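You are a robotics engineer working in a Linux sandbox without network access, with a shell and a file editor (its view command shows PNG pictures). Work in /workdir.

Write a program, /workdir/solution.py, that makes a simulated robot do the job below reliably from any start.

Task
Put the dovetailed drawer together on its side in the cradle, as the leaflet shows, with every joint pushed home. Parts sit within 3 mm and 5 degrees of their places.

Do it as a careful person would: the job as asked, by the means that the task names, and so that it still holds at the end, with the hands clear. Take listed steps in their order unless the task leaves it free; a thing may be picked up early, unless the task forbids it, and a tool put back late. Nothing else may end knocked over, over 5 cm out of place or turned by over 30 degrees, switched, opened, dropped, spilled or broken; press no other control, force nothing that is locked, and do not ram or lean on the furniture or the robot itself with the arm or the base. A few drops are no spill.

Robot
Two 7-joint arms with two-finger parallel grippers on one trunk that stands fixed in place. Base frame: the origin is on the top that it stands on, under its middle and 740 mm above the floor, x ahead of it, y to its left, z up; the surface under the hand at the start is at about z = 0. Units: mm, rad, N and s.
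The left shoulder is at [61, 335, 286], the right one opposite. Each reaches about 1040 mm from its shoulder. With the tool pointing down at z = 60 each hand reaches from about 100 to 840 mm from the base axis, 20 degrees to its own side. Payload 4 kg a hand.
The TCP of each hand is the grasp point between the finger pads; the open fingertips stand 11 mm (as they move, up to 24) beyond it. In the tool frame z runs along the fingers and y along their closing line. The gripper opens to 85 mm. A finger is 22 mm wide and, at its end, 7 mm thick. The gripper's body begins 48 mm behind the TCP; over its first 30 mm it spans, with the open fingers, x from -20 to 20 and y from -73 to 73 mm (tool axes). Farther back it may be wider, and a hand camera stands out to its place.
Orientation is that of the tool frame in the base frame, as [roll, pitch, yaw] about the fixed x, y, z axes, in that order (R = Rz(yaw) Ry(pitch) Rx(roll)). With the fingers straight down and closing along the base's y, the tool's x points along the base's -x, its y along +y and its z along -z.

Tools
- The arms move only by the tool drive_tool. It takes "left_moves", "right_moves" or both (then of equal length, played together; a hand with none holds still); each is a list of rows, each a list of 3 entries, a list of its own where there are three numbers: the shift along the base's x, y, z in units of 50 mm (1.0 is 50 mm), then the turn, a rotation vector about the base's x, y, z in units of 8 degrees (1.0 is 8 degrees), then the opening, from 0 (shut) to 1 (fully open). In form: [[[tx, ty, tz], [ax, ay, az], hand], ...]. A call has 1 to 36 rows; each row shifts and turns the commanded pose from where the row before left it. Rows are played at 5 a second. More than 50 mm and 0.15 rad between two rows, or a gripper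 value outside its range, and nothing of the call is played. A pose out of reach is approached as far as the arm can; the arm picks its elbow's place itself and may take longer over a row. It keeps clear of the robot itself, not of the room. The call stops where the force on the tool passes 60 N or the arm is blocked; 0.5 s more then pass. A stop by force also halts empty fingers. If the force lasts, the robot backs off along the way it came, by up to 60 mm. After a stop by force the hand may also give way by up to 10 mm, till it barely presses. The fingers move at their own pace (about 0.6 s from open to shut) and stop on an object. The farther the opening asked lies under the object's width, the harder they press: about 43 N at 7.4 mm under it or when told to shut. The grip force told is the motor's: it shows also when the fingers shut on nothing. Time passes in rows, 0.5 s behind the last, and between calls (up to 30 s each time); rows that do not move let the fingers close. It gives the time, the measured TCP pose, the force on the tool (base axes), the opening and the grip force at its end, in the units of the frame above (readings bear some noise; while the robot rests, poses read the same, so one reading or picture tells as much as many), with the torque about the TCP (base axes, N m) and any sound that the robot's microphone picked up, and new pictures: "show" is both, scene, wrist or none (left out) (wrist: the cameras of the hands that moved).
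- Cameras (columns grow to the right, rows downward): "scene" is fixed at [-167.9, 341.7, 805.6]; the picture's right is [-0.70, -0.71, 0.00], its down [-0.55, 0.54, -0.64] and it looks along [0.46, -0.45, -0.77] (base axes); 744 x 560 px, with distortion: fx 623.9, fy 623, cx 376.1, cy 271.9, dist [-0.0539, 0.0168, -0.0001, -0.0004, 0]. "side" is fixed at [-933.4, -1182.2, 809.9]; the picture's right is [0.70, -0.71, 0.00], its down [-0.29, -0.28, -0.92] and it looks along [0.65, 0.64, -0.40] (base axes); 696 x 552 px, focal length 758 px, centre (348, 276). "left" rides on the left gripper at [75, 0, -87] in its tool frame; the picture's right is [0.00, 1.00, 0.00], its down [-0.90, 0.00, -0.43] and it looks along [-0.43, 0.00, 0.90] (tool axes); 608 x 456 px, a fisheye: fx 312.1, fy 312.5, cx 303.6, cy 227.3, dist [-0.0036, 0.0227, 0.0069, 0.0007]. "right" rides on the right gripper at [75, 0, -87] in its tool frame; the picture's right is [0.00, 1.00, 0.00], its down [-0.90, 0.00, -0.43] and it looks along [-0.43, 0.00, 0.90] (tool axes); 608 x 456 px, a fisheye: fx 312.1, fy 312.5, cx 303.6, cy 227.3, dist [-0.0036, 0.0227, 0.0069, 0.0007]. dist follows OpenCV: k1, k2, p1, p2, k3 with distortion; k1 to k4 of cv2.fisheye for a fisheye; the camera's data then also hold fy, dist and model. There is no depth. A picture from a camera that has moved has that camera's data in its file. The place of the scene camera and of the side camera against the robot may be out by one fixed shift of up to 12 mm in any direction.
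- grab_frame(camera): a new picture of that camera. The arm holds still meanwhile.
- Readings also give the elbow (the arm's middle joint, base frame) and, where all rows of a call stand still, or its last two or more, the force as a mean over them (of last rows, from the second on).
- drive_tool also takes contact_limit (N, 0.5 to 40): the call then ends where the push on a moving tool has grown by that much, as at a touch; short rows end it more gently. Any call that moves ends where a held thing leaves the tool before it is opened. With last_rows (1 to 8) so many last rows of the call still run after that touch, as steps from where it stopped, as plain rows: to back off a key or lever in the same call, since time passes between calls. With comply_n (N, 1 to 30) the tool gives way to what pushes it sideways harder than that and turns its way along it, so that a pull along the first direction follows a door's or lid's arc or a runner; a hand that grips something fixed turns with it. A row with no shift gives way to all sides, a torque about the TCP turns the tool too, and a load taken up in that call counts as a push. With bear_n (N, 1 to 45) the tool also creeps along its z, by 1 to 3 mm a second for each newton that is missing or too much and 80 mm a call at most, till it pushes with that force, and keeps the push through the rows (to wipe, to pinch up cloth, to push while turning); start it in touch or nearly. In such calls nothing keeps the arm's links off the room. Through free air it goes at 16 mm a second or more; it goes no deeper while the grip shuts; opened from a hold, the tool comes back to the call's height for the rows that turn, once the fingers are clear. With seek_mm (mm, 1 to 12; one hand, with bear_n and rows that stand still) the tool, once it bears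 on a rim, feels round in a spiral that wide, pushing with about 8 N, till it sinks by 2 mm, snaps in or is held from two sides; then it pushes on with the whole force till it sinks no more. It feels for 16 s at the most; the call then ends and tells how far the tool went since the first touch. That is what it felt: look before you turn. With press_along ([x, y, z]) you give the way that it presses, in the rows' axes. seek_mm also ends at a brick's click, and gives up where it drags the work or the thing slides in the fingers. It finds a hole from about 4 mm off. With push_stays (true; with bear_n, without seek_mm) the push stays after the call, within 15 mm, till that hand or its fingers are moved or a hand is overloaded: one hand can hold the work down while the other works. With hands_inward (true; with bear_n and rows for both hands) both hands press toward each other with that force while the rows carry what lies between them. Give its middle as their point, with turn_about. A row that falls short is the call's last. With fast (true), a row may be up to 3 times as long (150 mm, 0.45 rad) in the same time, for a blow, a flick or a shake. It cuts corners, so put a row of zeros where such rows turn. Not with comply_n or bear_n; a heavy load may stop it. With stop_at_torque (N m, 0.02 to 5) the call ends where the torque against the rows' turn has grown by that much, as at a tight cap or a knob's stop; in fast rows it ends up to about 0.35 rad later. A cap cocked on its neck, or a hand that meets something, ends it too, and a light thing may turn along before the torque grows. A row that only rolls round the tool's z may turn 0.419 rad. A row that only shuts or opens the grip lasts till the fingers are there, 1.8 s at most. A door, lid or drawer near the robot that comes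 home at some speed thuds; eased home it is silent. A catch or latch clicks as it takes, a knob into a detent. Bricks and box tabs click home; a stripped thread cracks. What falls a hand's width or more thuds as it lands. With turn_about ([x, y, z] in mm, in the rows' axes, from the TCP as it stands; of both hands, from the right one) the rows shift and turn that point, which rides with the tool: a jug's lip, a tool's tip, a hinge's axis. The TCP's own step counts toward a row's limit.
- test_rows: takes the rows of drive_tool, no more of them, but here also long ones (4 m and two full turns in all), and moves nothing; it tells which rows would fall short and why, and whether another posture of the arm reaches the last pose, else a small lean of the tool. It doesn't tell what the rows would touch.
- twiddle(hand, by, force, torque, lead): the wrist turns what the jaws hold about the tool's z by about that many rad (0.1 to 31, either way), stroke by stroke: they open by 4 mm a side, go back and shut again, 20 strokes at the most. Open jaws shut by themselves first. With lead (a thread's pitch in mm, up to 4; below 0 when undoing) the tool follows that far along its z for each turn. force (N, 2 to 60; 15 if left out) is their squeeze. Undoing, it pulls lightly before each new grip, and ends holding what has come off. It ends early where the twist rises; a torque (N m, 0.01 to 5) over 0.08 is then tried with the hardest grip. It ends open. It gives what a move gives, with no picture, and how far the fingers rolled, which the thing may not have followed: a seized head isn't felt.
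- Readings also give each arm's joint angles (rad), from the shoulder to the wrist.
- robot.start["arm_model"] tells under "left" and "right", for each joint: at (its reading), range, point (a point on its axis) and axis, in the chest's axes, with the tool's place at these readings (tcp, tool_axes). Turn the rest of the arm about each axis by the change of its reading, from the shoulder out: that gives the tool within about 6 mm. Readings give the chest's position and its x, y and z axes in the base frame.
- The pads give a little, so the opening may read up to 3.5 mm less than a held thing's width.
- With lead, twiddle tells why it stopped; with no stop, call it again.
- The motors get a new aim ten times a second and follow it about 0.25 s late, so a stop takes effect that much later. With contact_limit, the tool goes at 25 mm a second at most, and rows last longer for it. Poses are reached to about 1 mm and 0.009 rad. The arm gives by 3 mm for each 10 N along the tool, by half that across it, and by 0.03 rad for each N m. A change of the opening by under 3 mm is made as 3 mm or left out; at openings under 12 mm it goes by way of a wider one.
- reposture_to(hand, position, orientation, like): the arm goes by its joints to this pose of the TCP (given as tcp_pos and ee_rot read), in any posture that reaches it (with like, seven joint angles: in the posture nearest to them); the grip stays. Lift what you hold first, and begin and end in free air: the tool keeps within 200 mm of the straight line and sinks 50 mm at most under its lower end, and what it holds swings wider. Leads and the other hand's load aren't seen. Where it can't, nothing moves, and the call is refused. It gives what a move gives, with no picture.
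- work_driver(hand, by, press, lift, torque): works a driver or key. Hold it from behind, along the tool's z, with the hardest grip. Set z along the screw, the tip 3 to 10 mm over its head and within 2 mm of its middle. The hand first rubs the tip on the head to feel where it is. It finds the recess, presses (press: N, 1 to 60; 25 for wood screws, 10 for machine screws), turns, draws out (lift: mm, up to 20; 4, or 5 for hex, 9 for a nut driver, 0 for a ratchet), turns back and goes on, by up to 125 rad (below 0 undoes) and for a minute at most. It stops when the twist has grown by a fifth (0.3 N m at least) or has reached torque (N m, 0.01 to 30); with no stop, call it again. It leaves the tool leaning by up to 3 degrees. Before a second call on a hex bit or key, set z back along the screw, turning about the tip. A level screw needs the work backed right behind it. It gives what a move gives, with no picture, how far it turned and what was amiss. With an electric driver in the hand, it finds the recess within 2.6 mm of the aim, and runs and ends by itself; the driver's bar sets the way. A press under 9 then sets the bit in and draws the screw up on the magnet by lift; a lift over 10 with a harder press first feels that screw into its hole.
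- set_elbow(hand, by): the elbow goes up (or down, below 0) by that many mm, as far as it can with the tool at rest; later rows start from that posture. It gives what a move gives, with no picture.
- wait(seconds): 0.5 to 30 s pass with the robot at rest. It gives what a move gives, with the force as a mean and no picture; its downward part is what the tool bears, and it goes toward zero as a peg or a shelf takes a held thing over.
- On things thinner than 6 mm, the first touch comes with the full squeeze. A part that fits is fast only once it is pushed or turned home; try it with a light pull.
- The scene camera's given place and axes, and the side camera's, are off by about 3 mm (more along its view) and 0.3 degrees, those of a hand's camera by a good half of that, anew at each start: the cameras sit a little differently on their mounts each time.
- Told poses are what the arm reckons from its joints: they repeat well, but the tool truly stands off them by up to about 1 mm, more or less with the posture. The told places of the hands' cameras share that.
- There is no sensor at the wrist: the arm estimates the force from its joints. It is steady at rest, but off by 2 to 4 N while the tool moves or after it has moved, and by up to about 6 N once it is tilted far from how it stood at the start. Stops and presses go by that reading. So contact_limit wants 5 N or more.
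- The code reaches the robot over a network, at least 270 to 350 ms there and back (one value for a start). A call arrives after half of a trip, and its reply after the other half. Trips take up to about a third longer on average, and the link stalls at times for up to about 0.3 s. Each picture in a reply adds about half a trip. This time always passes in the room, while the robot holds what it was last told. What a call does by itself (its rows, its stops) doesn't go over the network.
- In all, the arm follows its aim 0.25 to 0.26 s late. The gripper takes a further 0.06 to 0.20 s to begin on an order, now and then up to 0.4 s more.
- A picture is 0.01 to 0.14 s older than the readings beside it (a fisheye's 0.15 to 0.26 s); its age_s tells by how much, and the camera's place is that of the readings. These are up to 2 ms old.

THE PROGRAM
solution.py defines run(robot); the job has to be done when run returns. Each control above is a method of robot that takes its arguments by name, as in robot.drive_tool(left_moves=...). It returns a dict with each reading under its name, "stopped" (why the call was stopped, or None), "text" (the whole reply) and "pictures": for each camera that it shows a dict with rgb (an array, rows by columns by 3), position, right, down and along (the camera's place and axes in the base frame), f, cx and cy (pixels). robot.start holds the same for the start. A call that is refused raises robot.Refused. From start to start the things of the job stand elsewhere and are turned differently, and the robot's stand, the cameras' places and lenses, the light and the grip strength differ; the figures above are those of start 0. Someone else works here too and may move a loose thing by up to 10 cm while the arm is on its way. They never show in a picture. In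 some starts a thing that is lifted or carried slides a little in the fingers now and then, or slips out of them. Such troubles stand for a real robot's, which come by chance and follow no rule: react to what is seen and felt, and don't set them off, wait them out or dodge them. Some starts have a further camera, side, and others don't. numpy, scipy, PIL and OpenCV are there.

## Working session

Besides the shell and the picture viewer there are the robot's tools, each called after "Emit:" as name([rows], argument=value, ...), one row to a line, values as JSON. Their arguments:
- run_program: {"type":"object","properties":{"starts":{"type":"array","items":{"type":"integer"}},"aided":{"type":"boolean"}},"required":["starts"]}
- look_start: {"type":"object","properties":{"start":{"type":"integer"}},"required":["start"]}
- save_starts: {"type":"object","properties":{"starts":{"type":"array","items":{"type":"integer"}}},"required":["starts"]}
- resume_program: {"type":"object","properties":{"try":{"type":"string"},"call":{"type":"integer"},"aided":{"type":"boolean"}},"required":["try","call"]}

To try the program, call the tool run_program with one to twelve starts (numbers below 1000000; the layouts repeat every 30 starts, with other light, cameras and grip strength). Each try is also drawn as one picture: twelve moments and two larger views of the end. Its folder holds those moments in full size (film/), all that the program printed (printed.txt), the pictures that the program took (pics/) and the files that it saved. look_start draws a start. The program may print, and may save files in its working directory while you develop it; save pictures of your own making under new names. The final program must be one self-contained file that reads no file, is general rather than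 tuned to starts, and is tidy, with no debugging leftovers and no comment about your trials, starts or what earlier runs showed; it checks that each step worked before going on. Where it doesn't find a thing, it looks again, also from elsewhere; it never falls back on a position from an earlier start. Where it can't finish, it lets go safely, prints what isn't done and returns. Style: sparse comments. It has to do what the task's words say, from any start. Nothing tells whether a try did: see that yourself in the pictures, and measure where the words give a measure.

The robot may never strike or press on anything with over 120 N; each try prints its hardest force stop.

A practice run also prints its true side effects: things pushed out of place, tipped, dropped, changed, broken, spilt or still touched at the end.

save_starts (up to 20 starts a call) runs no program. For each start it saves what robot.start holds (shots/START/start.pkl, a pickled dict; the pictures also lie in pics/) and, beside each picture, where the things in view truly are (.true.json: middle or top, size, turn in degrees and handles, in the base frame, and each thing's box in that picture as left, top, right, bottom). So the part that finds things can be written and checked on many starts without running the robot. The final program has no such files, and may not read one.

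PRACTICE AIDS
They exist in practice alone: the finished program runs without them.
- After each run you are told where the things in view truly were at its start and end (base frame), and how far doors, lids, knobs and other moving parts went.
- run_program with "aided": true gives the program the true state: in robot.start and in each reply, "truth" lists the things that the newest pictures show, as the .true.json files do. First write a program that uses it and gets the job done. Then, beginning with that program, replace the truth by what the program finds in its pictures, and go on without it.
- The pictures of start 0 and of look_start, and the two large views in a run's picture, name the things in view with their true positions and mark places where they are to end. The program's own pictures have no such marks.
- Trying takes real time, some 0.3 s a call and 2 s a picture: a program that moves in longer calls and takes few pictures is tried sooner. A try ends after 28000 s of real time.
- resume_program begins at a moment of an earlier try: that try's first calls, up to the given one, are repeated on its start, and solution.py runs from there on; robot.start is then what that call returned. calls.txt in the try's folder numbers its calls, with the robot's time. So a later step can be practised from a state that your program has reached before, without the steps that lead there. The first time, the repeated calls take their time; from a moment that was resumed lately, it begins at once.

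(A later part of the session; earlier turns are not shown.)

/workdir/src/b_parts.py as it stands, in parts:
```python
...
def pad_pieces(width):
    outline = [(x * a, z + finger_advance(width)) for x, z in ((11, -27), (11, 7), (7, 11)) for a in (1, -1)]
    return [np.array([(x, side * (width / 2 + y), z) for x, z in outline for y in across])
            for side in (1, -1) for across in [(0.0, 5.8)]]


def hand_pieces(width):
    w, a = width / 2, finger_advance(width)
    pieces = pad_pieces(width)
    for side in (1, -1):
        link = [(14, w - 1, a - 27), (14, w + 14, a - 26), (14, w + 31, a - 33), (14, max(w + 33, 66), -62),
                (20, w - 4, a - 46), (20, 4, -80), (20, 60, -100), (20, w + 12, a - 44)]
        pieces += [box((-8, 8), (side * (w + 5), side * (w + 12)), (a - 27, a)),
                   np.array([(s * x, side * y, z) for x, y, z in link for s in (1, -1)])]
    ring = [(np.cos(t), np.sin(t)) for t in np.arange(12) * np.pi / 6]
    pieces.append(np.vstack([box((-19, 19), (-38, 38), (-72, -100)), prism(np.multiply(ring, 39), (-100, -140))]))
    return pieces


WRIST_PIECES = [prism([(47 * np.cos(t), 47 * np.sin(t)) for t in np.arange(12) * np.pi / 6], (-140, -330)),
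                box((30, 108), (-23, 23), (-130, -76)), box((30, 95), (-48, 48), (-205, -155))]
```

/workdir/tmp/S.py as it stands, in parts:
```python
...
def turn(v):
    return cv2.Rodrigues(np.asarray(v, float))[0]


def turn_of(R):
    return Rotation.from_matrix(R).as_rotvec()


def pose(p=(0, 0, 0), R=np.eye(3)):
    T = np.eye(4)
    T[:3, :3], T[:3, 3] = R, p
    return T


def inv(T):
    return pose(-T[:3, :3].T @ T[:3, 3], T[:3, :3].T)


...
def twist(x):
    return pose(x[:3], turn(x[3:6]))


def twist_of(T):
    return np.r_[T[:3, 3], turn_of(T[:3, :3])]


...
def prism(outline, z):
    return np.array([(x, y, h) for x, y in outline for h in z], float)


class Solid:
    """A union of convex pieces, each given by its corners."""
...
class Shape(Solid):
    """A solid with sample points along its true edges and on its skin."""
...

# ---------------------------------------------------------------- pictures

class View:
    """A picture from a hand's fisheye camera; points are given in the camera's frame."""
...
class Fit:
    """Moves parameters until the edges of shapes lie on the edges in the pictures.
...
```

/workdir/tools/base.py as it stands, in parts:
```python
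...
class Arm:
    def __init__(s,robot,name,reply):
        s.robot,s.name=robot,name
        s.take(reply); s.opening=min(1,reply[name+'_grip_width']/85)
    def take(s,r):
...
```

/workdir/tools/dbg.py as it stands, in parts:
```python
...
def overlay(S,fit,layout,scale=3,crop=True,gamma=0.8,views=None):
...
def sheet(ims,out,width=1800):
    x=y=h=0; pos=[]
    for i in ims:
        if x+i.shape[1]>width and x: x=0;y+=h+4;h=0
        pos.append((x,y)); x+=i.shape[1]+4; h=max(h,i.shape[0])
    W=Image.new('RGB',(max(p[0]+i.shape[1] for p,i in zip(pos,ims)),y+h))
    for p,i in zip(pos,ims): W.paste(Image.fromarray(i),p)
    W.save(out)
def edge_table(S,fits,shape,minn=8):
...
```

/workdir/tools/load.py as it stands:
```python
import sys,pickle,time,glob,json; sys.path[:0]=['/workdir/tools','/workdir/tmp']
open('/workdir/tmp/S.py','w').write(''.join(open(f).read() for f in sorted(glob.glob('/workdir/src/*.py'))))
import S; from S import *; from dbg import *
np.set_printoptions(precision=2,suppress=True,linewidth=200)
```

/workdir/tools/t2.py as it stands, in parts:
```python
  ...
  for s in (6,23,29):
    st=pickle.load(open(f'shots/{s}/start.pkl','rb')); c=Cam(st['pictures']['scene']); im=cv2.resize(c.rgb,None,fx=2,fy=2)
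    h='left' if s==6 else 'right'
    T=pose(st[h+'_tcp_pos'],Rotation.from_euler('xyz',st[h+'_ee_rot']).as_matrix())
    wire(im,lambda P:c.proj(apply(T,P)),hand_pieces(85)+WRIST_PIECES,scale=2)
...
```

```bash
cd /workdir && python - <<'E'
import sys; sys.path.insert(0,'tools')
from load import *
log=pickle.load(open('runs/007_start0/log.pkl','rb'))
p0,R0=log[0][1],log[0][2]
for i,(c,p,R,q,e) in enumerate(log):
    if i%3==0: print(i,c[:3].round(2),(c[3:]*1000).round(1),'|',(p-p0).round(2),(turn_of(R@R0.T)*1000).round(1))
E
```

```text
0 [0. 0. 0.] [0. 0. 0.] | [0. 0. 0.] [0. 0. 0.]
3 [0.45 0.   0.  ] [0. 0. 0.] | [0.4 0.2 0.4] [0. 0. 0.]
6 [0.9 0.  0. ] [0. 0. 0.] | [0.4 0.2 0.3] [0. 0. 0.]
9 [1.35 0.   0.  ] [0. 0. 0.] | [1.4 0.4 0.4] [0. 0. 0.]
12 [1.8 0.  0. ] [0. 0. 0.] | [1.4 0.4 0.4] [0. 0. 0.]
15 [2.25 0.   0.  ] [0. 0. 0.] | [ 2.2 -0.4  0. ] [0. 0. 0.]
18 [2.7 0.  0. ] [0. 0. 0.] | [2.9 0.4 0.2] [0. 0. 0.]
21 [3.15 0.   0.  ] [0. 0. 0.] | [2.9 0.4 0.2] [0. 0. 0.]
24 [3.6 0.  0. ] [0. 0. 0.] | [2.9 0.4 0.2] [0. 0. 0.]
27 [4.05 0.   0.  ] [0. 0. 0.] | [2.9 0.4 0.2] [0. 0. 0.]
30 [4.5 0.  0. ] [0. 0. 0.] | [ 3.3 -0.5  0.1] [0. 0. 0.]
33 [4.5  0.45 0.  ] [0. 0. 0.] | [4.3 0.4 0. ] [0. 0. 0.]
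36 [4.5 0.9 0. ] [0. 0. 0.] | [4.3 0.4 0. ] [0. 0. 0.]
39 [4.5  1.35 0.  ] [0. 0. 0.] | [3.3 1.1 0.1] [0. 0. 0.]
42 [4.5 1.8 0. ] [0. 0. 0.] | [3.3 1.1 0.1] [0. 0. 0.]
45 [4.5  2.25 0.  ] [0. 0. 0.] | [4.1 1.6 0.2] [0. 0. 0.]
48 [4.5 2.7 0. ] [0. 0. 0.] | [4.1 1.6 0.2] [0. 0. 0.]
51 [4.5  3.15 0.  ] [0. 0. 0.] | [3.2 2.5 0.2] [ 0.7 -1.9  0. ]
54 [4.5 3.6 0. ] [0. 0. 0.] | [3.2 2.5 0.2] [0. 0. 0.]
57 [4.5  4.05 0.  ] [0. 0. 0.] | [3.2 2.5 0.2] [0. 0. 0.]
60 [4.5 4.5 0. ] [0. 0. 0.] | [4.  3.2 0.1] [0. 0. 0.]
63 [4.5  4.5  0.45] [0. 0. 0.] | [4.  3.2 0.1] [0. 0. 0.]
66 [4.5 4.5 0.9] [0. 0. 0.] | [4.1 3.1 1.1] [ 0.7 -1.9  0. ]
69 [4.5  4.5  1.35] [0. 0. 0.] | [4.1 3.1 1.1] [0. 0. 0.]
72 [4.5 4.5 1.8] [0. 0. 0.] | [4.1 3.1 1.1] [0. 0. 0.]
75 [4.5  4.5  2.25] [0. 0. 0.] | [3.8 3.  1.5] [0. 0. 0.]
78 [4.5 4.5 2.7] [0. 0. 0.] | [3.8 3.  1.5] [0. 0. 0.]
81 [4.5  4.5  3.15] [0. 0. 0.] | [3.9 3.1 2.5] [0. 0. 0.]
84 [4.5 4.5 3.6] [0. 0. 0.] | [3.9 3.1 2.5] [0. 0. 0.]
87 [4.5  4.5  4.05] [0. 0. 0.] | [3.9 3.1 2.5] [0. 0. 0.]
90 [4.5 4.5 4.5] [0. 0. 0.] | [3.8 3.  3.2] [0. 0. 0.]
93 [4.5  4.5  4.05] [0. 0. 0.] | [3.8 3.  3.2] [0. 0. 0.]
96 [4.5 4.5 3.6] [0. 0. 0.] | [3.7 3.2 2.2] [0. 0. 0.]
99 [4.5  4.5  3.15] [0. 0. 0.] | [3.7 3.2 2.2] [0. 0. 0.]
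102 [4.5 4.5 2.7] [0. 0. 0.] | [3.7 3.2 2.2] [0. 0. 0.]
105 [4.5  4.5  2.25] [0. 0. 0.] | [3.8 3.  1.2] [0. 0. 0.]
108 [4.5  4.5  2.25] [4.5 0.  0. ] | [3.8 2.9 1.3] [ 6.8 -7.1 -0. ]
111 [4.5  4.5  2.25] [9. 0. 0.] | [4.  3.1 1.4] [13.3 -1.5 -1. ]
114 [4.5  4.5  2.25] [13.5  0.   0. ] | [3.9 3.1 1.4] [13.3 -1.5 -1. ]
117 [4.5  4.5  2.25] [18.  0.  0.] | [3.9 3.  1.4] [19.5 -6.7 -1. ]
120 [4.5  4.5  2.25] [22.5  0.   0. ] | [3.9 3.  1.4] [25.  -1.5 -1. ]
123 [4.5  4.5  2.25] [27.  0.  0.] | [3.9 3.  1.4] [25.  -1.5 -1. ]
126 [4.5  4.5  2.25] [30.   1.5  0. ] | [3.9 2.8 1.3] [37.3 -0.2 -1. ]
129 [4.5  4.5  2.25] [30.  6.  0.] | [3.9 2.9 1.3] [31.2  5.  -0.1]
132 [4.5  4.5  2.25] [30.  10.5  0. ] | [4.  2.9 1.3] [31.2  5.  -0.1]
135 [4.5  4.5  2.25] [30. 15.  0.] | [4.  2.8 1.3] [37.3 11.5 -1.2]
138 [4.5  4.5  2.25] [30.  19.5  0. ] | [4.1 2.9 1.3] [30.8 17.6 -0.3]
141 [4.5  4.5  2.25] [30. 24.  0.] | [4.1 2.9 1.3] [30.8 17.6 -0.3]
144 [4.5  4.5  2.25] [30.  28.5  0. ] | [4.1 2.8 1.2] [37.9 24.4 -1.5]
147 [4.5  4.5  2.25] [30. 30.  3.] | [4.2 2.9 1.2] [32.1 28.7 -1.6]
150 [4.5  4.5  2.25] [30.  30.   7.5] | [4.2 2.9 1.2] [31.6 29.8  7.4]
153 [4.5  4.5  2.25] [30. 30. 12.] | [4.2 2.9 1.2] [31.6 29.8  7.4]
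156 [4.5  4.5  2.25] [30.  30.  16.5] | [4.2 2.9 1.2] [31.5 29.9 16.4]
159 [4.5  4.5  2.25] [30. 30. 21.] | [4.2 2.9 1.1] [31.5 29.9 16.4]
162 [4.5  4.5  2.25] [30.  30.  25.5] | [4.  2.7 1.7] [32.3 30.4 25.4]
165 [4.5  4.5  2.25] [30. 30. 30.] | [4.  2.7 1.7] [32.3 30.4 25.4]
168 [4.5  4.5  2.25] [30.  30.  25.5] | [4.  2.7 1.7] [32.3 30.4 25.4]
171 [4.5  4.5  2.25] [30. 30. 21.] | [4.  2.7 1.7] [32.3 30.4 25.4]
174 [4.5  4.5  2.25] [30.  30.  16.5] | [4.  2.7 1.6] [31.5 29.9 16.4]
```

```bash
cd /workdir && python - <<'E'
import re
s=open('src/b_parts.py').read()
s=s.replace("""    pieces.append(np.vstack([box((-19, 19), (-38, 38), (-72, -100)), prism(np.multiply(ring, 39), (-100, -140))]))
""","""    pieces.append(np.vstack([box((-16, 16), (-19, 19), (-49, -50)), box((-30, 30), (-30, 30), (-66, -67)),
                             prism(np.multiply(ring, 39), (-100, -140))]))
""")
s=s.replace("""                box((30, 108), (-23, 23), (-130, -76)), box((30, 95), (-48, 48), (-205, -155))]""",
"""                box((30, 97), (-20, 20), (-127, -76)), box((30, 88), (-47, 47), (-180, -138)),
                box((-62, -30), (-15, 15), (-118, -73))]""")
open('src/b_parts.py','w').write(s)
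E
python tools/t2.py
```

```text
(no output)
```

View /workdir/tmp/a.png

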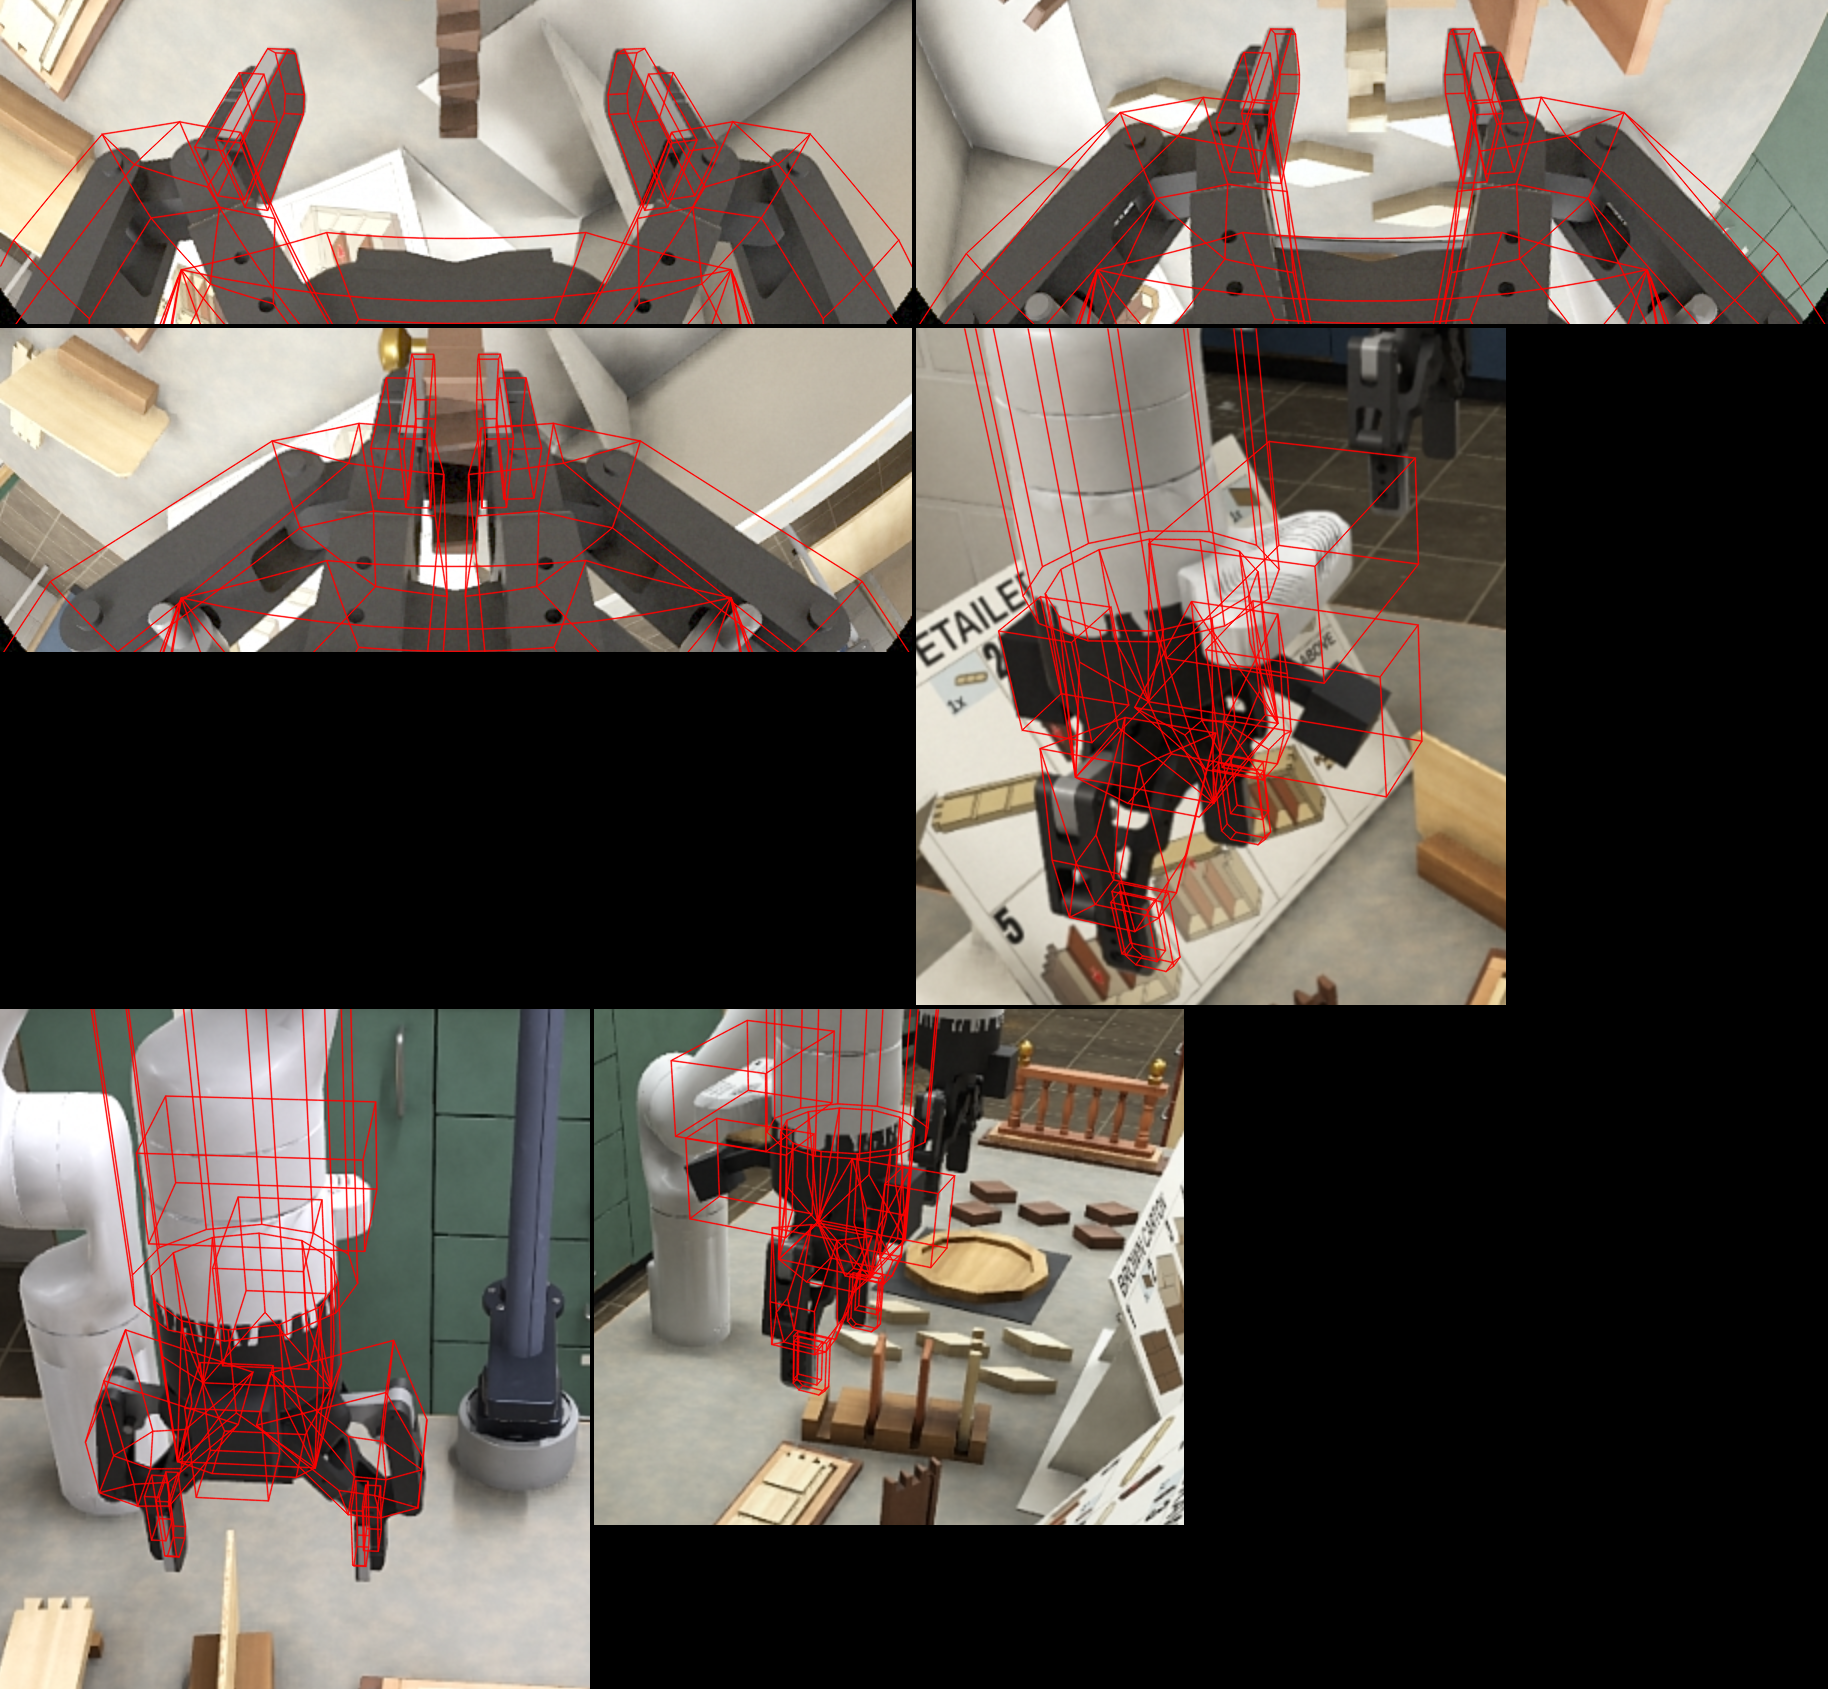

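```bash
cd /workdir && cat > tools/t3.py <<'E'
from load import *
M0=pose([75.1,0,-87.6],turn([-.349,-.349,1.5427]))
res=[];fits=[];ims=[]
PADS=Shape(pad_pieces(85.3),step=1.5)
rest=Solid(hand_pieces(85.3)[2:][::2][:2])
for s in range(30):
    st=pickle.load(open(f'shots/{s}/start.pkl','rb'))
    for h in ('left','right'):
        v=View(st['pictures'][h]); T=pose(st[h+'_tcp_pos'],Rotation.from_euler('xyz',st[h+'_ee_rot']).as_matrix())
        lay=lambda x,v=v:[(v,PADS,inv(M0@twist(x)),[(rest,inv(M0@twist(x)))])]
        f=Fit(lay,[1.7]*3+[.003]*3,reaches=(8,6,4,3,2,1.5,1,1))
        fits.append((f,lay)); res.append(f.x)
        print(s,h,st[h+'_grip_width'],'told',twist_of(inv(M0)@inv(T)@v.told)*[1,1,1,1e3,1e3,1e3],f.x*[1,1,1,1e3,1e3,1e3],'q%.2f'%f.quality,f.count)
        if s%5==0: ims+=overlay(S,f,lay)
res=np.array(res)*[1,1,1,1e3,1e3,1e3]; print(res.mean(0),res.std(0)); edge_table(S,fits,PADS); sheet(ims,'tmp/a.png',1900)
E
python tools/t3.py
```

```text
0 left 85.3 told [-0.54  0.09 -0.01  0.54  0.12  0.25] [ 0.11 -0.44 -2.7  -2.75  1.52 -1.19] q0.61 250
0 right 85.3 told [ 0.33 -0.59 -0.45 -0.49  1.19  0.16] [-0.24 -0.8  -0.76 -1.   -0.36 -3.81] q0.67 250
1 left 85.3 told [-0.1  -0.4  -0.14 -0.13  1.25 -1.61] [ 0.62  1.16  3.35 -0.79  1.41  0.66] q0.63 250
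1 right 85.3 told [ 0.69  0.25  0.15 -0.91  1.05 -0.91] [ 0.59  0.03 -0.59 -1.31  0.83  1.36] q0.61 250
2 left 85.2 told [-0.1  -0.54 -0.09 -0.4   0.19 -0.61] [ 0.7   0.31 -0.91 -0.63  0.55 -1.35] q0.59 250
2 right 85.2 told [ 0.67  0.22 -0.06 -1.25 -0.11 -2.15] [-0.7  -0.43  1.04 -0.6   0.84 -1.11] q0.69 250
3 left 85.2 told [ 0.72 -0.55 -0.2  -0.68  0.33  0.57] [ 1.31 -1.4   0.98  0.24  0.71 -1.13] q0.63 250
3 right 85.2 told [-0.12  0.54  0.03  0.1   0.71  2.1 ] [ 0.35  1.55 -0.4  -1.46  2.43  0.21] q0.62 250
4 left 85.1 told [-0.52  0.31  0.04  0.28  1.23  0.49] [ 1.15  0.56  0.86 -0.04  0.06 -3.19] q0.62 250
4 right 85.1 told [-0.02 -0.3  -0.39  0.51  2.1   1.95] [ 1.48  0.69 -4.69 -1.17  2.82  2.78] q0.66 250
5 left 85.1 told [-0.44 -0.04  0.09 -0.03 -0.76  0.05] [ 0.48  0.64 -0.66 -0.68  1.55 -1.5 ] q0.67 250
5 right 85.1 told [ 0.39 -0.32 -0.26  0.28 -0.96 -0.45] [ 0.85  1.54 -1.76 -1.36  1.76 -1.52] q0.65 250
6 left 85.1 told [-0.51  0.45  0.22 -0.03  1.36 -1.36] [-1.08  0.27 -1.29  0.24  2.18 -0.98] q0.61 250
6 right 85.1 told [ 0.39 -0.62  0.15  0.24  0.36 -0.94] [-0.11  1.9   2.75 -1.62  2.1  -1.66] q0.67 250
7 left 85.3 told [ 0.49 -0.36 -0.17 -0.03 -1.97 -0.36] [-0.32  1.88 -0.33 -1.34  1.52 -1.72] q0.62 250
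7 right 85.3 told [ 0.27  0.68  0.43 -0.48 -2.57  0.35] [ 0.14 -1.62 -2.09 -1.25  0.83 -0.35] q0.65 250
8 left 85.3 told [ 1.07  0.4   0.08  1.04 -2.12  0.02] [ 0.67  0.65 -2.84 -2.4  -0.88 -1.22] q0.64 250
8 right 85.3 told [-0.52  0.28  0.35  1.18 -2.14 -0.48] [-0.4   0.2  -1.41 -1.53  0.88 -1.91] q0.68 250
9 left 85.2 told [ 0.8   0.04 -0.09  0.55  0.7   2.46] [-1.22 -1.44  0.27 -0.53  1.38  1.33] q0.65 250
9 right 85.2 told [-0.49  0.23  0.22  0.42  0.2   2.15] [-0.86 -0.14 -1.65 -1.53  1.99  1.92] q0.66 250
10 left 85.2 told [-0.57 -0.09  0.12  0.5  -0.19  0.26] [-0.67  1.87 -0.1   0.17 -1.04  0.04] q0.55 250
10 right 85.2 told [ 0.56 -0.18 -0.37  1.43 -1.93  0.67] [-0.5  -0.13 -2.77 -3.47  0.53 -0.61] q0.66 250
11 left 85.2 told [ 0.47 -0.45 -0.21  0.73 -0.16  1.15] [ 0.25 -0.48  3.25  1.07  2.5  -0.88] q0.62 250
11 right 85.2 told [ 0.33  0.18  0.31  1.   -0.15  1.26] [-1.15  0.87  3.21 -0.12  0.55  0.35] q0.66 250
12 left 85.3 told [ 0.29  0.49  0.07  0.09  0.52 -0.03] [-1.66  1.02  0.87 -0.6   0.1  -1.87] q0.68 250
12 right 85.3 told [-0.53  0.13 -0.22 -1.    0.22  0.77] [ 0.21 -0.59 -0.55 -1.71  1.73  0.46] q0.62 250
13 left 85.2 told [-0.97 -0.18 -0.31  1.27  0.25  0.51] [-0.64  0.31 -0.91 -2.42  1.35  1.81] q0.55 250
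13 right 85.2 told [ 0.89 -0.28 -0.41  2.06 -0.83 -0.22] [-1.57  0.5   1.67 -0.93 -0.77 -3.66] q0.44 250
14 left 85.2 told [ 0.27 -0.45 -0.16 -0.91  0.19  0.6 ] [ 0.25 -0.65 -1.   -0.59  1.49 -1.37] q0.60 250
14 right 85.2 told [ 0.08  0.5   0.18 -1.05  0.85  0.39] [-0.68  0.87  1.39 -0.8   0.59 -0.71] q0.68 250
15 left 85.0 told [-0.69  0.27 -0.09 -0.48  0.27  0.18] [-1.22  2.32  0.48 -0.49  0.89  0.7 ] q0.61 250
15 right 85.0 told [ 0.37 -0.37 -0.4  -0.16  0.55  0.48] [ 0.37  0.18  0.92 -1.44  1.36 -0.65] q0.66 250
16 left 85.3 told [-0.5   0.45  0.16  0.19  0.13 -1.12] [ 0.23 -0.3   0.22 -0.77  0.1  -2.33] q0.58 250
16 right 85.3 told [-0.1  -2.15 -0.08 -0.47  1.24 -0.83] [ 1.78  2.46  0.2  -1.39  0.95 -0.49] q0.60 250
17 left 85.3 told [-0.03 -0.45 -0.27 -1.03  0.07 -0.57] [ 0.36  1.13  0.18 -0.27  1.3  -4.28] q0.59 250
17 right 85.3 told [ 0.28  0.06 -0.16 -1.71  1.43 -0.26] [ 0.52  0.54 -0.75 -2.06  1.72  0.71] q0.60 250
18 left 85.1 told [0.02 0.72 0.34 1.   0.66 1.06] [ 0.04 -0.97  1.22  0.22 -0.46 -0.88] q0.66 250
18 right 85.1 told [-0.49 -0.09  0.12  0.9  -0.44 -0.74] [ 0.65  1.31  0.21 -0.49  1.04 -1.38] q0.68 250
19 left 85.2 told [-0.45 -0.27 -0.07 -0.69 -0.1  -0.93] [ 0.52  0.21  1.15 -0.75  1.36 -3.22] q0.62 250
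19 right 85.2 told [ 0.8  -0.18 -0.09 -0.39 -1.07 -0.39] [-0.03  0.   -1.03 -1.47 -0.47 -2.19] q0.66 250
20 left 85.3 told [ 0.18  0.8  -0.06 -0.25  0.83 -1.38] [-1.04 -1.94  2.94  1.08  0.52 -1.78] q0.67 250
20 right 85.3 told [-0.91  0.04 -0.03 -1.    0.63 -2.61] [-0.85  0.71  0.21 -2.63  1.   -3.55] q0.65 250
21 left 85.3 told [-0.33  0.37  0.56 -0.67 -0.28  0.06] [ 0.84  0.14 -2.5  -2.22  1.24  0.3 ] q0.60 250
21 right 85.3 told [-0.3  -0.37 -0.4  -0.88 -0.22  0.77] [-0.76  0.23 -0.3  -1.31  0.04  0.3 ] q0.70 250
22 left 85.2 told [-0.71  0.81  0.16  1.85 -0.39  1.4 ] [-0.34 -0.19  1.5   0.12  0.65 -0.99] q0.74 250
22 right 85.2 told [-0.01 -0.64 -0.52  1.45  0.15 -0.41] [ 0.47  1.   -2.34  0.09  1.19  0.05] q0.62 250
23 left 85.2 told [-0.19 -0.5  -0.35 -1.1   0.56  0.43] [ 0.37  0.81  0.29  0.7  -0.68  0.78] q0.54 250
23 right 85.2 told [ 0.48  0.4   0.03 -0.49  0.72  0.9 ] [ 1.99 -0.26 -1.8  -1.43  0.86  0.63] q0.65 250
24 left 85.2 told [-0.62  0.18  0.09  2.3  -0.09  0.24] [-0.03  0.06  1.09 -0.84  1.87 -1.11] q0.59 250
24 right 85.2 told [ 0.08 -0.49 -0.13  1.76  0.48  0.31] [-0.2   2.16  0.5  -1.28  1.02  0.77] q0.63 250
25 left 85.3 told [ 0.22 -0.63 -0.14  0.32  1.5  -0.28] [ 0.52  0.42  0.08 -1.48  1.33  1.  ] q0.63 250
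25 right 85.3 told [-0.02  0.05  0.13 -1.46  1.87  0.28] [0.78 0.61 0.6  0.63 1.5  0.27] q0.64 250
26 left 85.3 told [-0.1   0.46  0.44 -0.03  2.56  1.63] [ 0.31  0.5  -0.35 -1.59  2.17 -1.65] q0.61 250
26 right 85.3 told [-0.81  0.09 -0.24  0.54  2.48  0.87] [-0.77  1.18 -1.03 -1.    0.04 -2.76] q0.64 250
27 left 85.2 told [ 0.08  0.72  0.34  0.55 -1.09 -0.83] [-0.81 -0.81 -1.1  -0.38  0.71  3.86] q0.40 250
27 right 85.2 told [-0.69  0.18  0.03  1.43 -1.73 -1.87] [-1.13 -0.64  2.59 -0.23  0.24  0.04] q0.64 250
28 left 85.2 told [ 0.97 -0.09 -0.27  0.95 -0.59  0.25] [-0.73 -0.52 -3.45 -1.63  0.96 -0.52] q0.62 250
28 right 85.2 told [ 0.11  0.54  0.03 -0.48 -0.12  0.39] [-1.48  0.63  1.08 -0.6  -0.29 -1.62] q0.60 250
29 left 85.0 told [-0.3   0.86  0.3  -1.02 -1.27 -1.18] [-1.49  0.97 -0.29 -1.62  0.98 -2.08] q0.61 250
29 right 85.0 told [-0.62 -0.14 -0.46  0.18 -0.86 -0.89] [-0.72  0.95 -4.7  -1.07 -1.3   0.9 ] q0.67 250
[-0.07  0.36 -0.2  -0.94  0.88 -0.7 ] [0.84 0.96 1.77 0.91 0.91 1.6 ]
0 mid [  0.   42.6 -27.1] dir x n 789 dy -0.02 +- 0.23
1 mid [-11.   45.6 -27.1] dir y n 216 dz 0.10 +- 0.30
2 mid [ 11.   45.6 -27.1] dir y n 232 dz -0.06 +- 0.15
3 mid [  0.   48.4 -27.1] dir x n 748 dy -0.16 +- 0.42
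4 mid [-11.   42.6 -10.1] dir z n 1273 dy 0.01 +- 0.08
7 mid [ 11.   42.6 -10.1] dir z n 297 dy -0.04 +- 0.40
8 mid [11.  45.6  6.9] dir y n 239 dx -0.08 +- 0.19
9 mid [ 11.   48.5 -10.1] dir z n 1278 dy 0.72 +- 0.19
10 mid [ 9.  42.6  8.9] dir x n 239 dy -0.20 +- 0.32
13 mid [ 0.  42.6 10.9] dir x n 655 dy 0.22 +- 0.21
14 mid [-9.  42.6  8.9] dir x n 232 dy -0.08 +- 0.11
18 mid [  0.  -42.6 -27.1] dir x n 763 dy 0.04 +- 0.24
19 mid [-11.  -45.6 -27.1] dir y n 218 dz 0.11 +- 0.31
20 mid [ 11.  -45.6 -27.1] dir y n 231 dz -0.05 +- 0.18
21 mid [  0.  -48.4 -27.1] dir x n 558 dy 0.10 +- 0.37
22 mid [-11.  -42.6 -10.1] dir z n 1272 dy -0.04 +- 0.13
25 mid [ 11.  -42.6 -10.1] dir z n 979 dy 0.04 +- 0.22
26 mid [ 11.  -45.6   6.9] dir y n 232 dx -0.18 +- 0.23
27 mid [ 11.  -48.5 -10.1] dir z n 1305 dy -0.72 +- 0.19
28 mid [  9.  -42.6   8.9] dir x n 236 dy 0.15 +- 0.43
31 mid [  0.  -42.6  10.9] dir x n 641 dy -0.31 +- 0.17
32 mid [ -9.  -42.6   8.9] dir x n 234 dy 0.00 +- 0.12
```

View /workdir/tmp/a.png

```text
read_image /workdir/tmp/a.png failed: ret.returncode=1, ret.stderr=b'convert: the picture is 1051x4775 pixels; each side may be at most 4096\n'
```

```bash
cd /workdir && sed -i 's/for across in \[(0.0, 5.8)\]\]/for across in [(0.0, 6.5)]]/' src/b_parts.py && tail -30 runs/005_start0/solution.py; cut -c1-420 runs/005_start0/printed.txt | head -40
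```

```text
def aim(target,dist,yaw,tilt=0):
    "tool pose whose camera looks at the target; tilt is of the tool about its y"
    R=rz(yaw)@rotv([0,tilt,0])@DOWN
    along=R@np.array([-0.4318,0,0.902])
    return np.array(target)-dist*along-R@np.array([75,0,-87.]),R
def run(robot):
    np.set_printoptions(precision=2,suppress=True,linewidth=200)
    L=Arm(robot,'left',robot.start); R=Arm(robot,'right',robot.start)
    P=np.array([300,60,200.]); Rg=DOWN
    L.go(P,Rg)
    def rep(tag): print(tag,L.p-P,1000*logr(L.R@Rg.T),L.f,L.t,' '.join('%.3f'%x for x in L.q),L.last['time_s'])
    rep('go')
    for i in range(2):
        L.take(robot.wait(seconds=0.5)); rep('wait')
    for i in range(3):
        L.drive(L.rows(np.zeros(3),np.zeros(3))); rep('zero')
    for i in range(10):
        L.drive(L.rows(np.array([0.2,0,0]),np.zeros(3))); rep('x+0.2')
    for i in range(10):
        L.drive(L.rows(np.array([-0.2,0,0]),np.zeros(3))); rep('x-0.2')
    for i in range(6):
        L.drive(L.rows(np.array([0,0,-1]),np.zeros(3))); rep('z-1')
    for i in range(4):
        L.drive(L.rows(np.array([0,0,-10]),np.zeros(3))); rep('z-10')
    for i in range(4):
        L.drive(L.rows(np.array([0,0,10]),np.zeros(3)),contact_limit=10); rep('z+10 cl')
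    for i in range(6):
        L.drive(L.rows(np.zeros(3),np.array([0,0,0.002]))); rep('rz')
    for i in range(3):
        L.drive(L.rows(np.array([0,0,-10]),np.zeros(3),step=1)); rep('z-10 slow')
go [-0.6 -0.6 -0.1] [ 0.41 -2.    0.59] [0.9 0.7 1.5] [0.   0.12 0.06] 0.382 0.311 -0.585 1.925 0.209 0.963 2.077 2.1
wait [-0.2 -0.3  0. ] [ 0.41 -2.    0.59] [1.  0.8 1.4] [-0.03  0.11  0.07] 0.380 0.311 -0.585 1.925 0.208 0.963 2.079 3.4
wait [-0.3 -0.3  0. ] [ 0.41 -2.    0.59] [0.9 0.7 1.3] [-0.02  0.13  0.06] 0.380 0.311 -0.585 1.925 0.208 0.963 2.079 4.7
zero [-0.2 -0.3  0. ] [ 0.41 -2.    0.59] [1.  0.8 1.4] [-0.01  0.13  0.07] 0.380 0.311 -0.585 1.925 0.208 0.963 2.079 5.7
zero [-0.3 -0.3  0. ] [ 0.41 -2.    0.59] [1.  0.8 1.4] [-0.01  0.13  0.07] 0.380 0.311 -0.585 1.925 0.208 0.963 2.079 6.7
zero [-0.3 -0.3  0. ] [ 0.41 -2.    0.59] [1.  0.8 1.4] [-0.03  0.13  0.07] 0.380 0.311 -0.585 1.925 0.208 0.963 2.079 7.7
x+0.2 [-0.2 -0.3  0. ] [ 0.41 -2.    0.59] [1.  0.8 1.4] [-0.01  0.12  0.07] 0.380 0.311 -0.585 1.925 0.208 0.963 2.079 8.7
x+0.2 [-0.3 -0.3  0. ] [ 0.41 -2.    0.59] [1.  0.8 1.4] [-0.02  0.11  0.06] 0.380 0.311 -0.585 1.925 0.208 0.963 2.079 9.8
x+0.2 [ 0.8 -0.3  0. ] [0.41 0.   1.59] [-0.1 -0.7  0.8] [ 0.05  0.1  -0.14] 0.379 0.312 -0.585 1.923 0.208 0.965 2.080 10.8
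x+0.2 [ 0.5 -0.3  0. ] [ 0.41 -2.    0.59] [-0.3 -1.   0.1] [ 0.15  0.09 -0.14] 0.379 0.312 -0.585 1.923 0.208 0.963 2.080 11.8
x+0.2 [ 0.5 -0.3  0. ] [ 0.41 -2.    0.59] [-0.3 -1.   0.1] [ 0.11  0.1  -0.1 ] 0.379 0.312 -0.585 1.923 0.208 0.963 2.080 12.8
x+0.2 [ 0.5 -0.4  0. ] [ 0.41 -2.    0.59] [-0.3 -1.1  0.1] [ 0.13  0.08 -0.11] 0.379 0.312 -0.585 1.923 0.208 0.963 2.080 13.9
x+0.2 [ 1.3 -0.3 -0.3] [0.41 0.   1.59] [-0.5 -0.2 -2.1] [ 0.   -0.01 -0.12] 0.379 0.314 -0.583 1.922 0.209 0.965 2.080 14.9
x+0.2 [ 1.1 -0.4 -0.1] [ 0.41 -2.    0.59] [-0.5 -0.2 -2. ] [ 0.    0.01 -0.14] 0.379 0.312 -0.585 1.922 0.209 0.965 2.080 15.9
x+0.2 [ 1.1 -0.4 -0.1] [ 0.41 -2.    0.59] [-0.5 -0.2 -2. ] [-0.03  0.01 -0.13] 0.379 0.314 -0.585 1.922 0.209 0.965 2.080 16.9
x+0.2 [2.  0.2 0. ] [ 0.41 -2.    0.59] [ 0.  -0.6 -1.3] [ 0.12  0.03 -0.15] 0.377 0.312 -0.583 1.922 0.209 0.965 2.084 17.9
x-0.2 [2.  0.2 0. ] [ 0.41 -2.    0.59] [ 0.  -0.6 -1.3] [ 0.08  0.04 -0.14] 0.377 0.312 -0.583 1.922 0.209 0.965 2.084 18.9
x-0.2 [2.  0.2 0. ] [ 0.41 -2.    0.59] [ 0.1 -0.5 -1.3] [ 0.1   0.03 -0.14] 0.377 0.312 -0.583 1.922 0.209 0.965 2.084 20.0
x-0.2 [ 1.2 -0.4  0. ] [ 0.41 -2.    0.59] [ 0.7  0.2 -1.4] [ 0.08  0.08 -0.15] 0.379 0.314 -0.585 1.922 0.209 0.965 2.080 21.1
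x-0.2 [ 1.3 -0.3  0. ] [ 0.41 -2.    0.59] [ 0.7  0.1 -1.4] [ 0.11  0.08 -0.12] 0.379 0.314 -0.585 1.922 0.209 0.965 2.080 22.1
x-0.2 [ 1.3 -0.3  0. ] [ 0.41 -2.    0.59] [ 0.7  0.1 -1.5] [ 0.06  0.07 -0.14] 0.379 0.314 -0.585 1.922 0.209 0.965 2.080 23.1
x-0.2 [ 1.3 -0.4  0. ] [ 0.41 -2.    0.59] [ 0.6  0.1 -1.4] [ 0.08  0.07 -0.13] 0.379 0.314 -0.585 1.922 0.209 0.965 2.080 24.2
x-0.2 [0.9 0.1 0. ] [-1.59 -2.    0.59] [ 0.8 -1.1 -0.3] [ 0.14  0.12 -0.2 ] 0.379 0.312 -0.585 1.923 0.209 0.963 2.080 25.2
x-0.2 [ 0.9  0.  -0.2] [ 0.41 -2.    0.59] [ 0.7 -1.  -0.5] [ 0.12  0.09 -0.21] 0.379 0.312 -0.585 1.923 0.209 0.963 2.080 26.2
x-0.2 [ 0.9  0.  -0.2] [ 0.41 -2.    0.59] [ 0.7 -1.  -0.4] [ 0.14  0.09 -0.19] 0.379 0.312 -0.585 1.923 0.209 0.963 2.080 27.2
x-0.2 [ 0.9  0.  -0.2] [ 0.41 -2.    0.59] [ 0.6 -1.  -0.4] [ 0.13  0.1  -0.21] 0.379 0.312 -0.585 1.923 0.209 0.963 2.080 28.2
z-1 [ 0.  -0.1 -1. ] [ 0.41 -2.    0.59] [ 0.5 -0.3 -1.4] [ 0.08  0.13 -0.22] 0.380 0.312 -0.585 1.927 0.209 0.962 2.079 29.2
z-1 [ 0.2  0.  -2.1] [0.41 0.   0.59] [ 0.5 -0.3 -0.8] [ 0.1   0.28 -0.19] 0.380 0.314 -0.585 1.929 0.211 0.958 2.077 30.2
z-1 [ 0.   0.  -3.2] [ 0.41 -2.    0.59] [-0.6  0.2 -0.8] [ 0.07 -0.1  -0.08] 0.380 0.316 -0.583 1.930 0.211 0.955 2.075 31.2
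z-1 [ 0.2  0.  -4.2] [ 0.41 -2.    0.59] [-0.6  0.6 -0.8] [ 0.02  0.   -0.13] 0.382 0.318 -0.583 1.932 0.213 0.951 2.075 32.2
z-1 [ 0.   0.  -5.1] [ 0.41 -2.    0.59] [-0.5  0.2 -1.7] [-0.02 -0.05 -0.17] 0.382 0.319 -0.583 1.934 0.215 0.948 2.073 33.2
z-1 [ 0.2  0.1 -6.2] [ 0.41 -2.    0.59] [-0.6 -1.  -0.8] [ 0.15  0.02 -0.11] 0.384 0.321 -0.581 1.936 0.216 0.944 2.072 34.2
z-10 [  0.4  -0.1 -16.4] [0.41 0.   0.59] [0.7 0.1 0.4] [-0.08  0.08 -0.11] 0.391 0.339 -0.576 1.953 0.230 0.913 2.058 35.3
z-10 [ -0.4   0.2 -26.9] [0.41 0.   1.59] [-1.   0.8 -2.4] [-0.1  -0.01 -0.1 ] 0.400 0.356 -0.569 1.972 0.246 0.881 2.042 36.2
z-10 [  0.   -0.5 -35.7] [0.41 0.   0.59] [ 1.1 -0.6 -1.5] [ 0.12 -0.08 -0.12] 0.408 0.374 -0.562 1.984 0.262 0.853 2.028 37.3
z-10 [ -0.6   0.3 -45.9] [0.41 0.   0.59] [0.3 0.6 0.2] [-0.02  0.09 -0.16] 0.417 0.389 -0.555 2.002 0.278 0.822 2.012 38.2
z+10 cl [  0.2  -0.3 -35.5] [-1.59 -2.    1.59] [-0.2  1.1 -2.3] [-0.15 -0.06 -0.01] 0.405 0.372 -0.565 1.986 0.262 0.853 2.028 39.4
z+10 cl [  0.3  -0.5 -25.7] [-1.59 -2.    0.59] [-0.3 -0.6 -0.3] [ 0.04 -0.07 -0.25] 0.396 0.356 -0.574 1.969 0.248 0.883 2.042 40.7
z+10 cl [  0.1  -0.4 -16.1] [-1.59 -2.    0.59] [-0.5  1.4 -0.5] [-0.22  0.02 -0.1 ] 0.386 0.339 -0.583 1.953 0.234 0.915 2.054 41.9
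z+10 cl [-0.2  0.2 -6.5] [-1.59 -2.    1.59] [ 2.5 -0.5 -1.1] [ 0.07  0.34 -0.1 ] 0.377 0.323 -0.590 1.937 0.220 0.944 2.066 43.2
```

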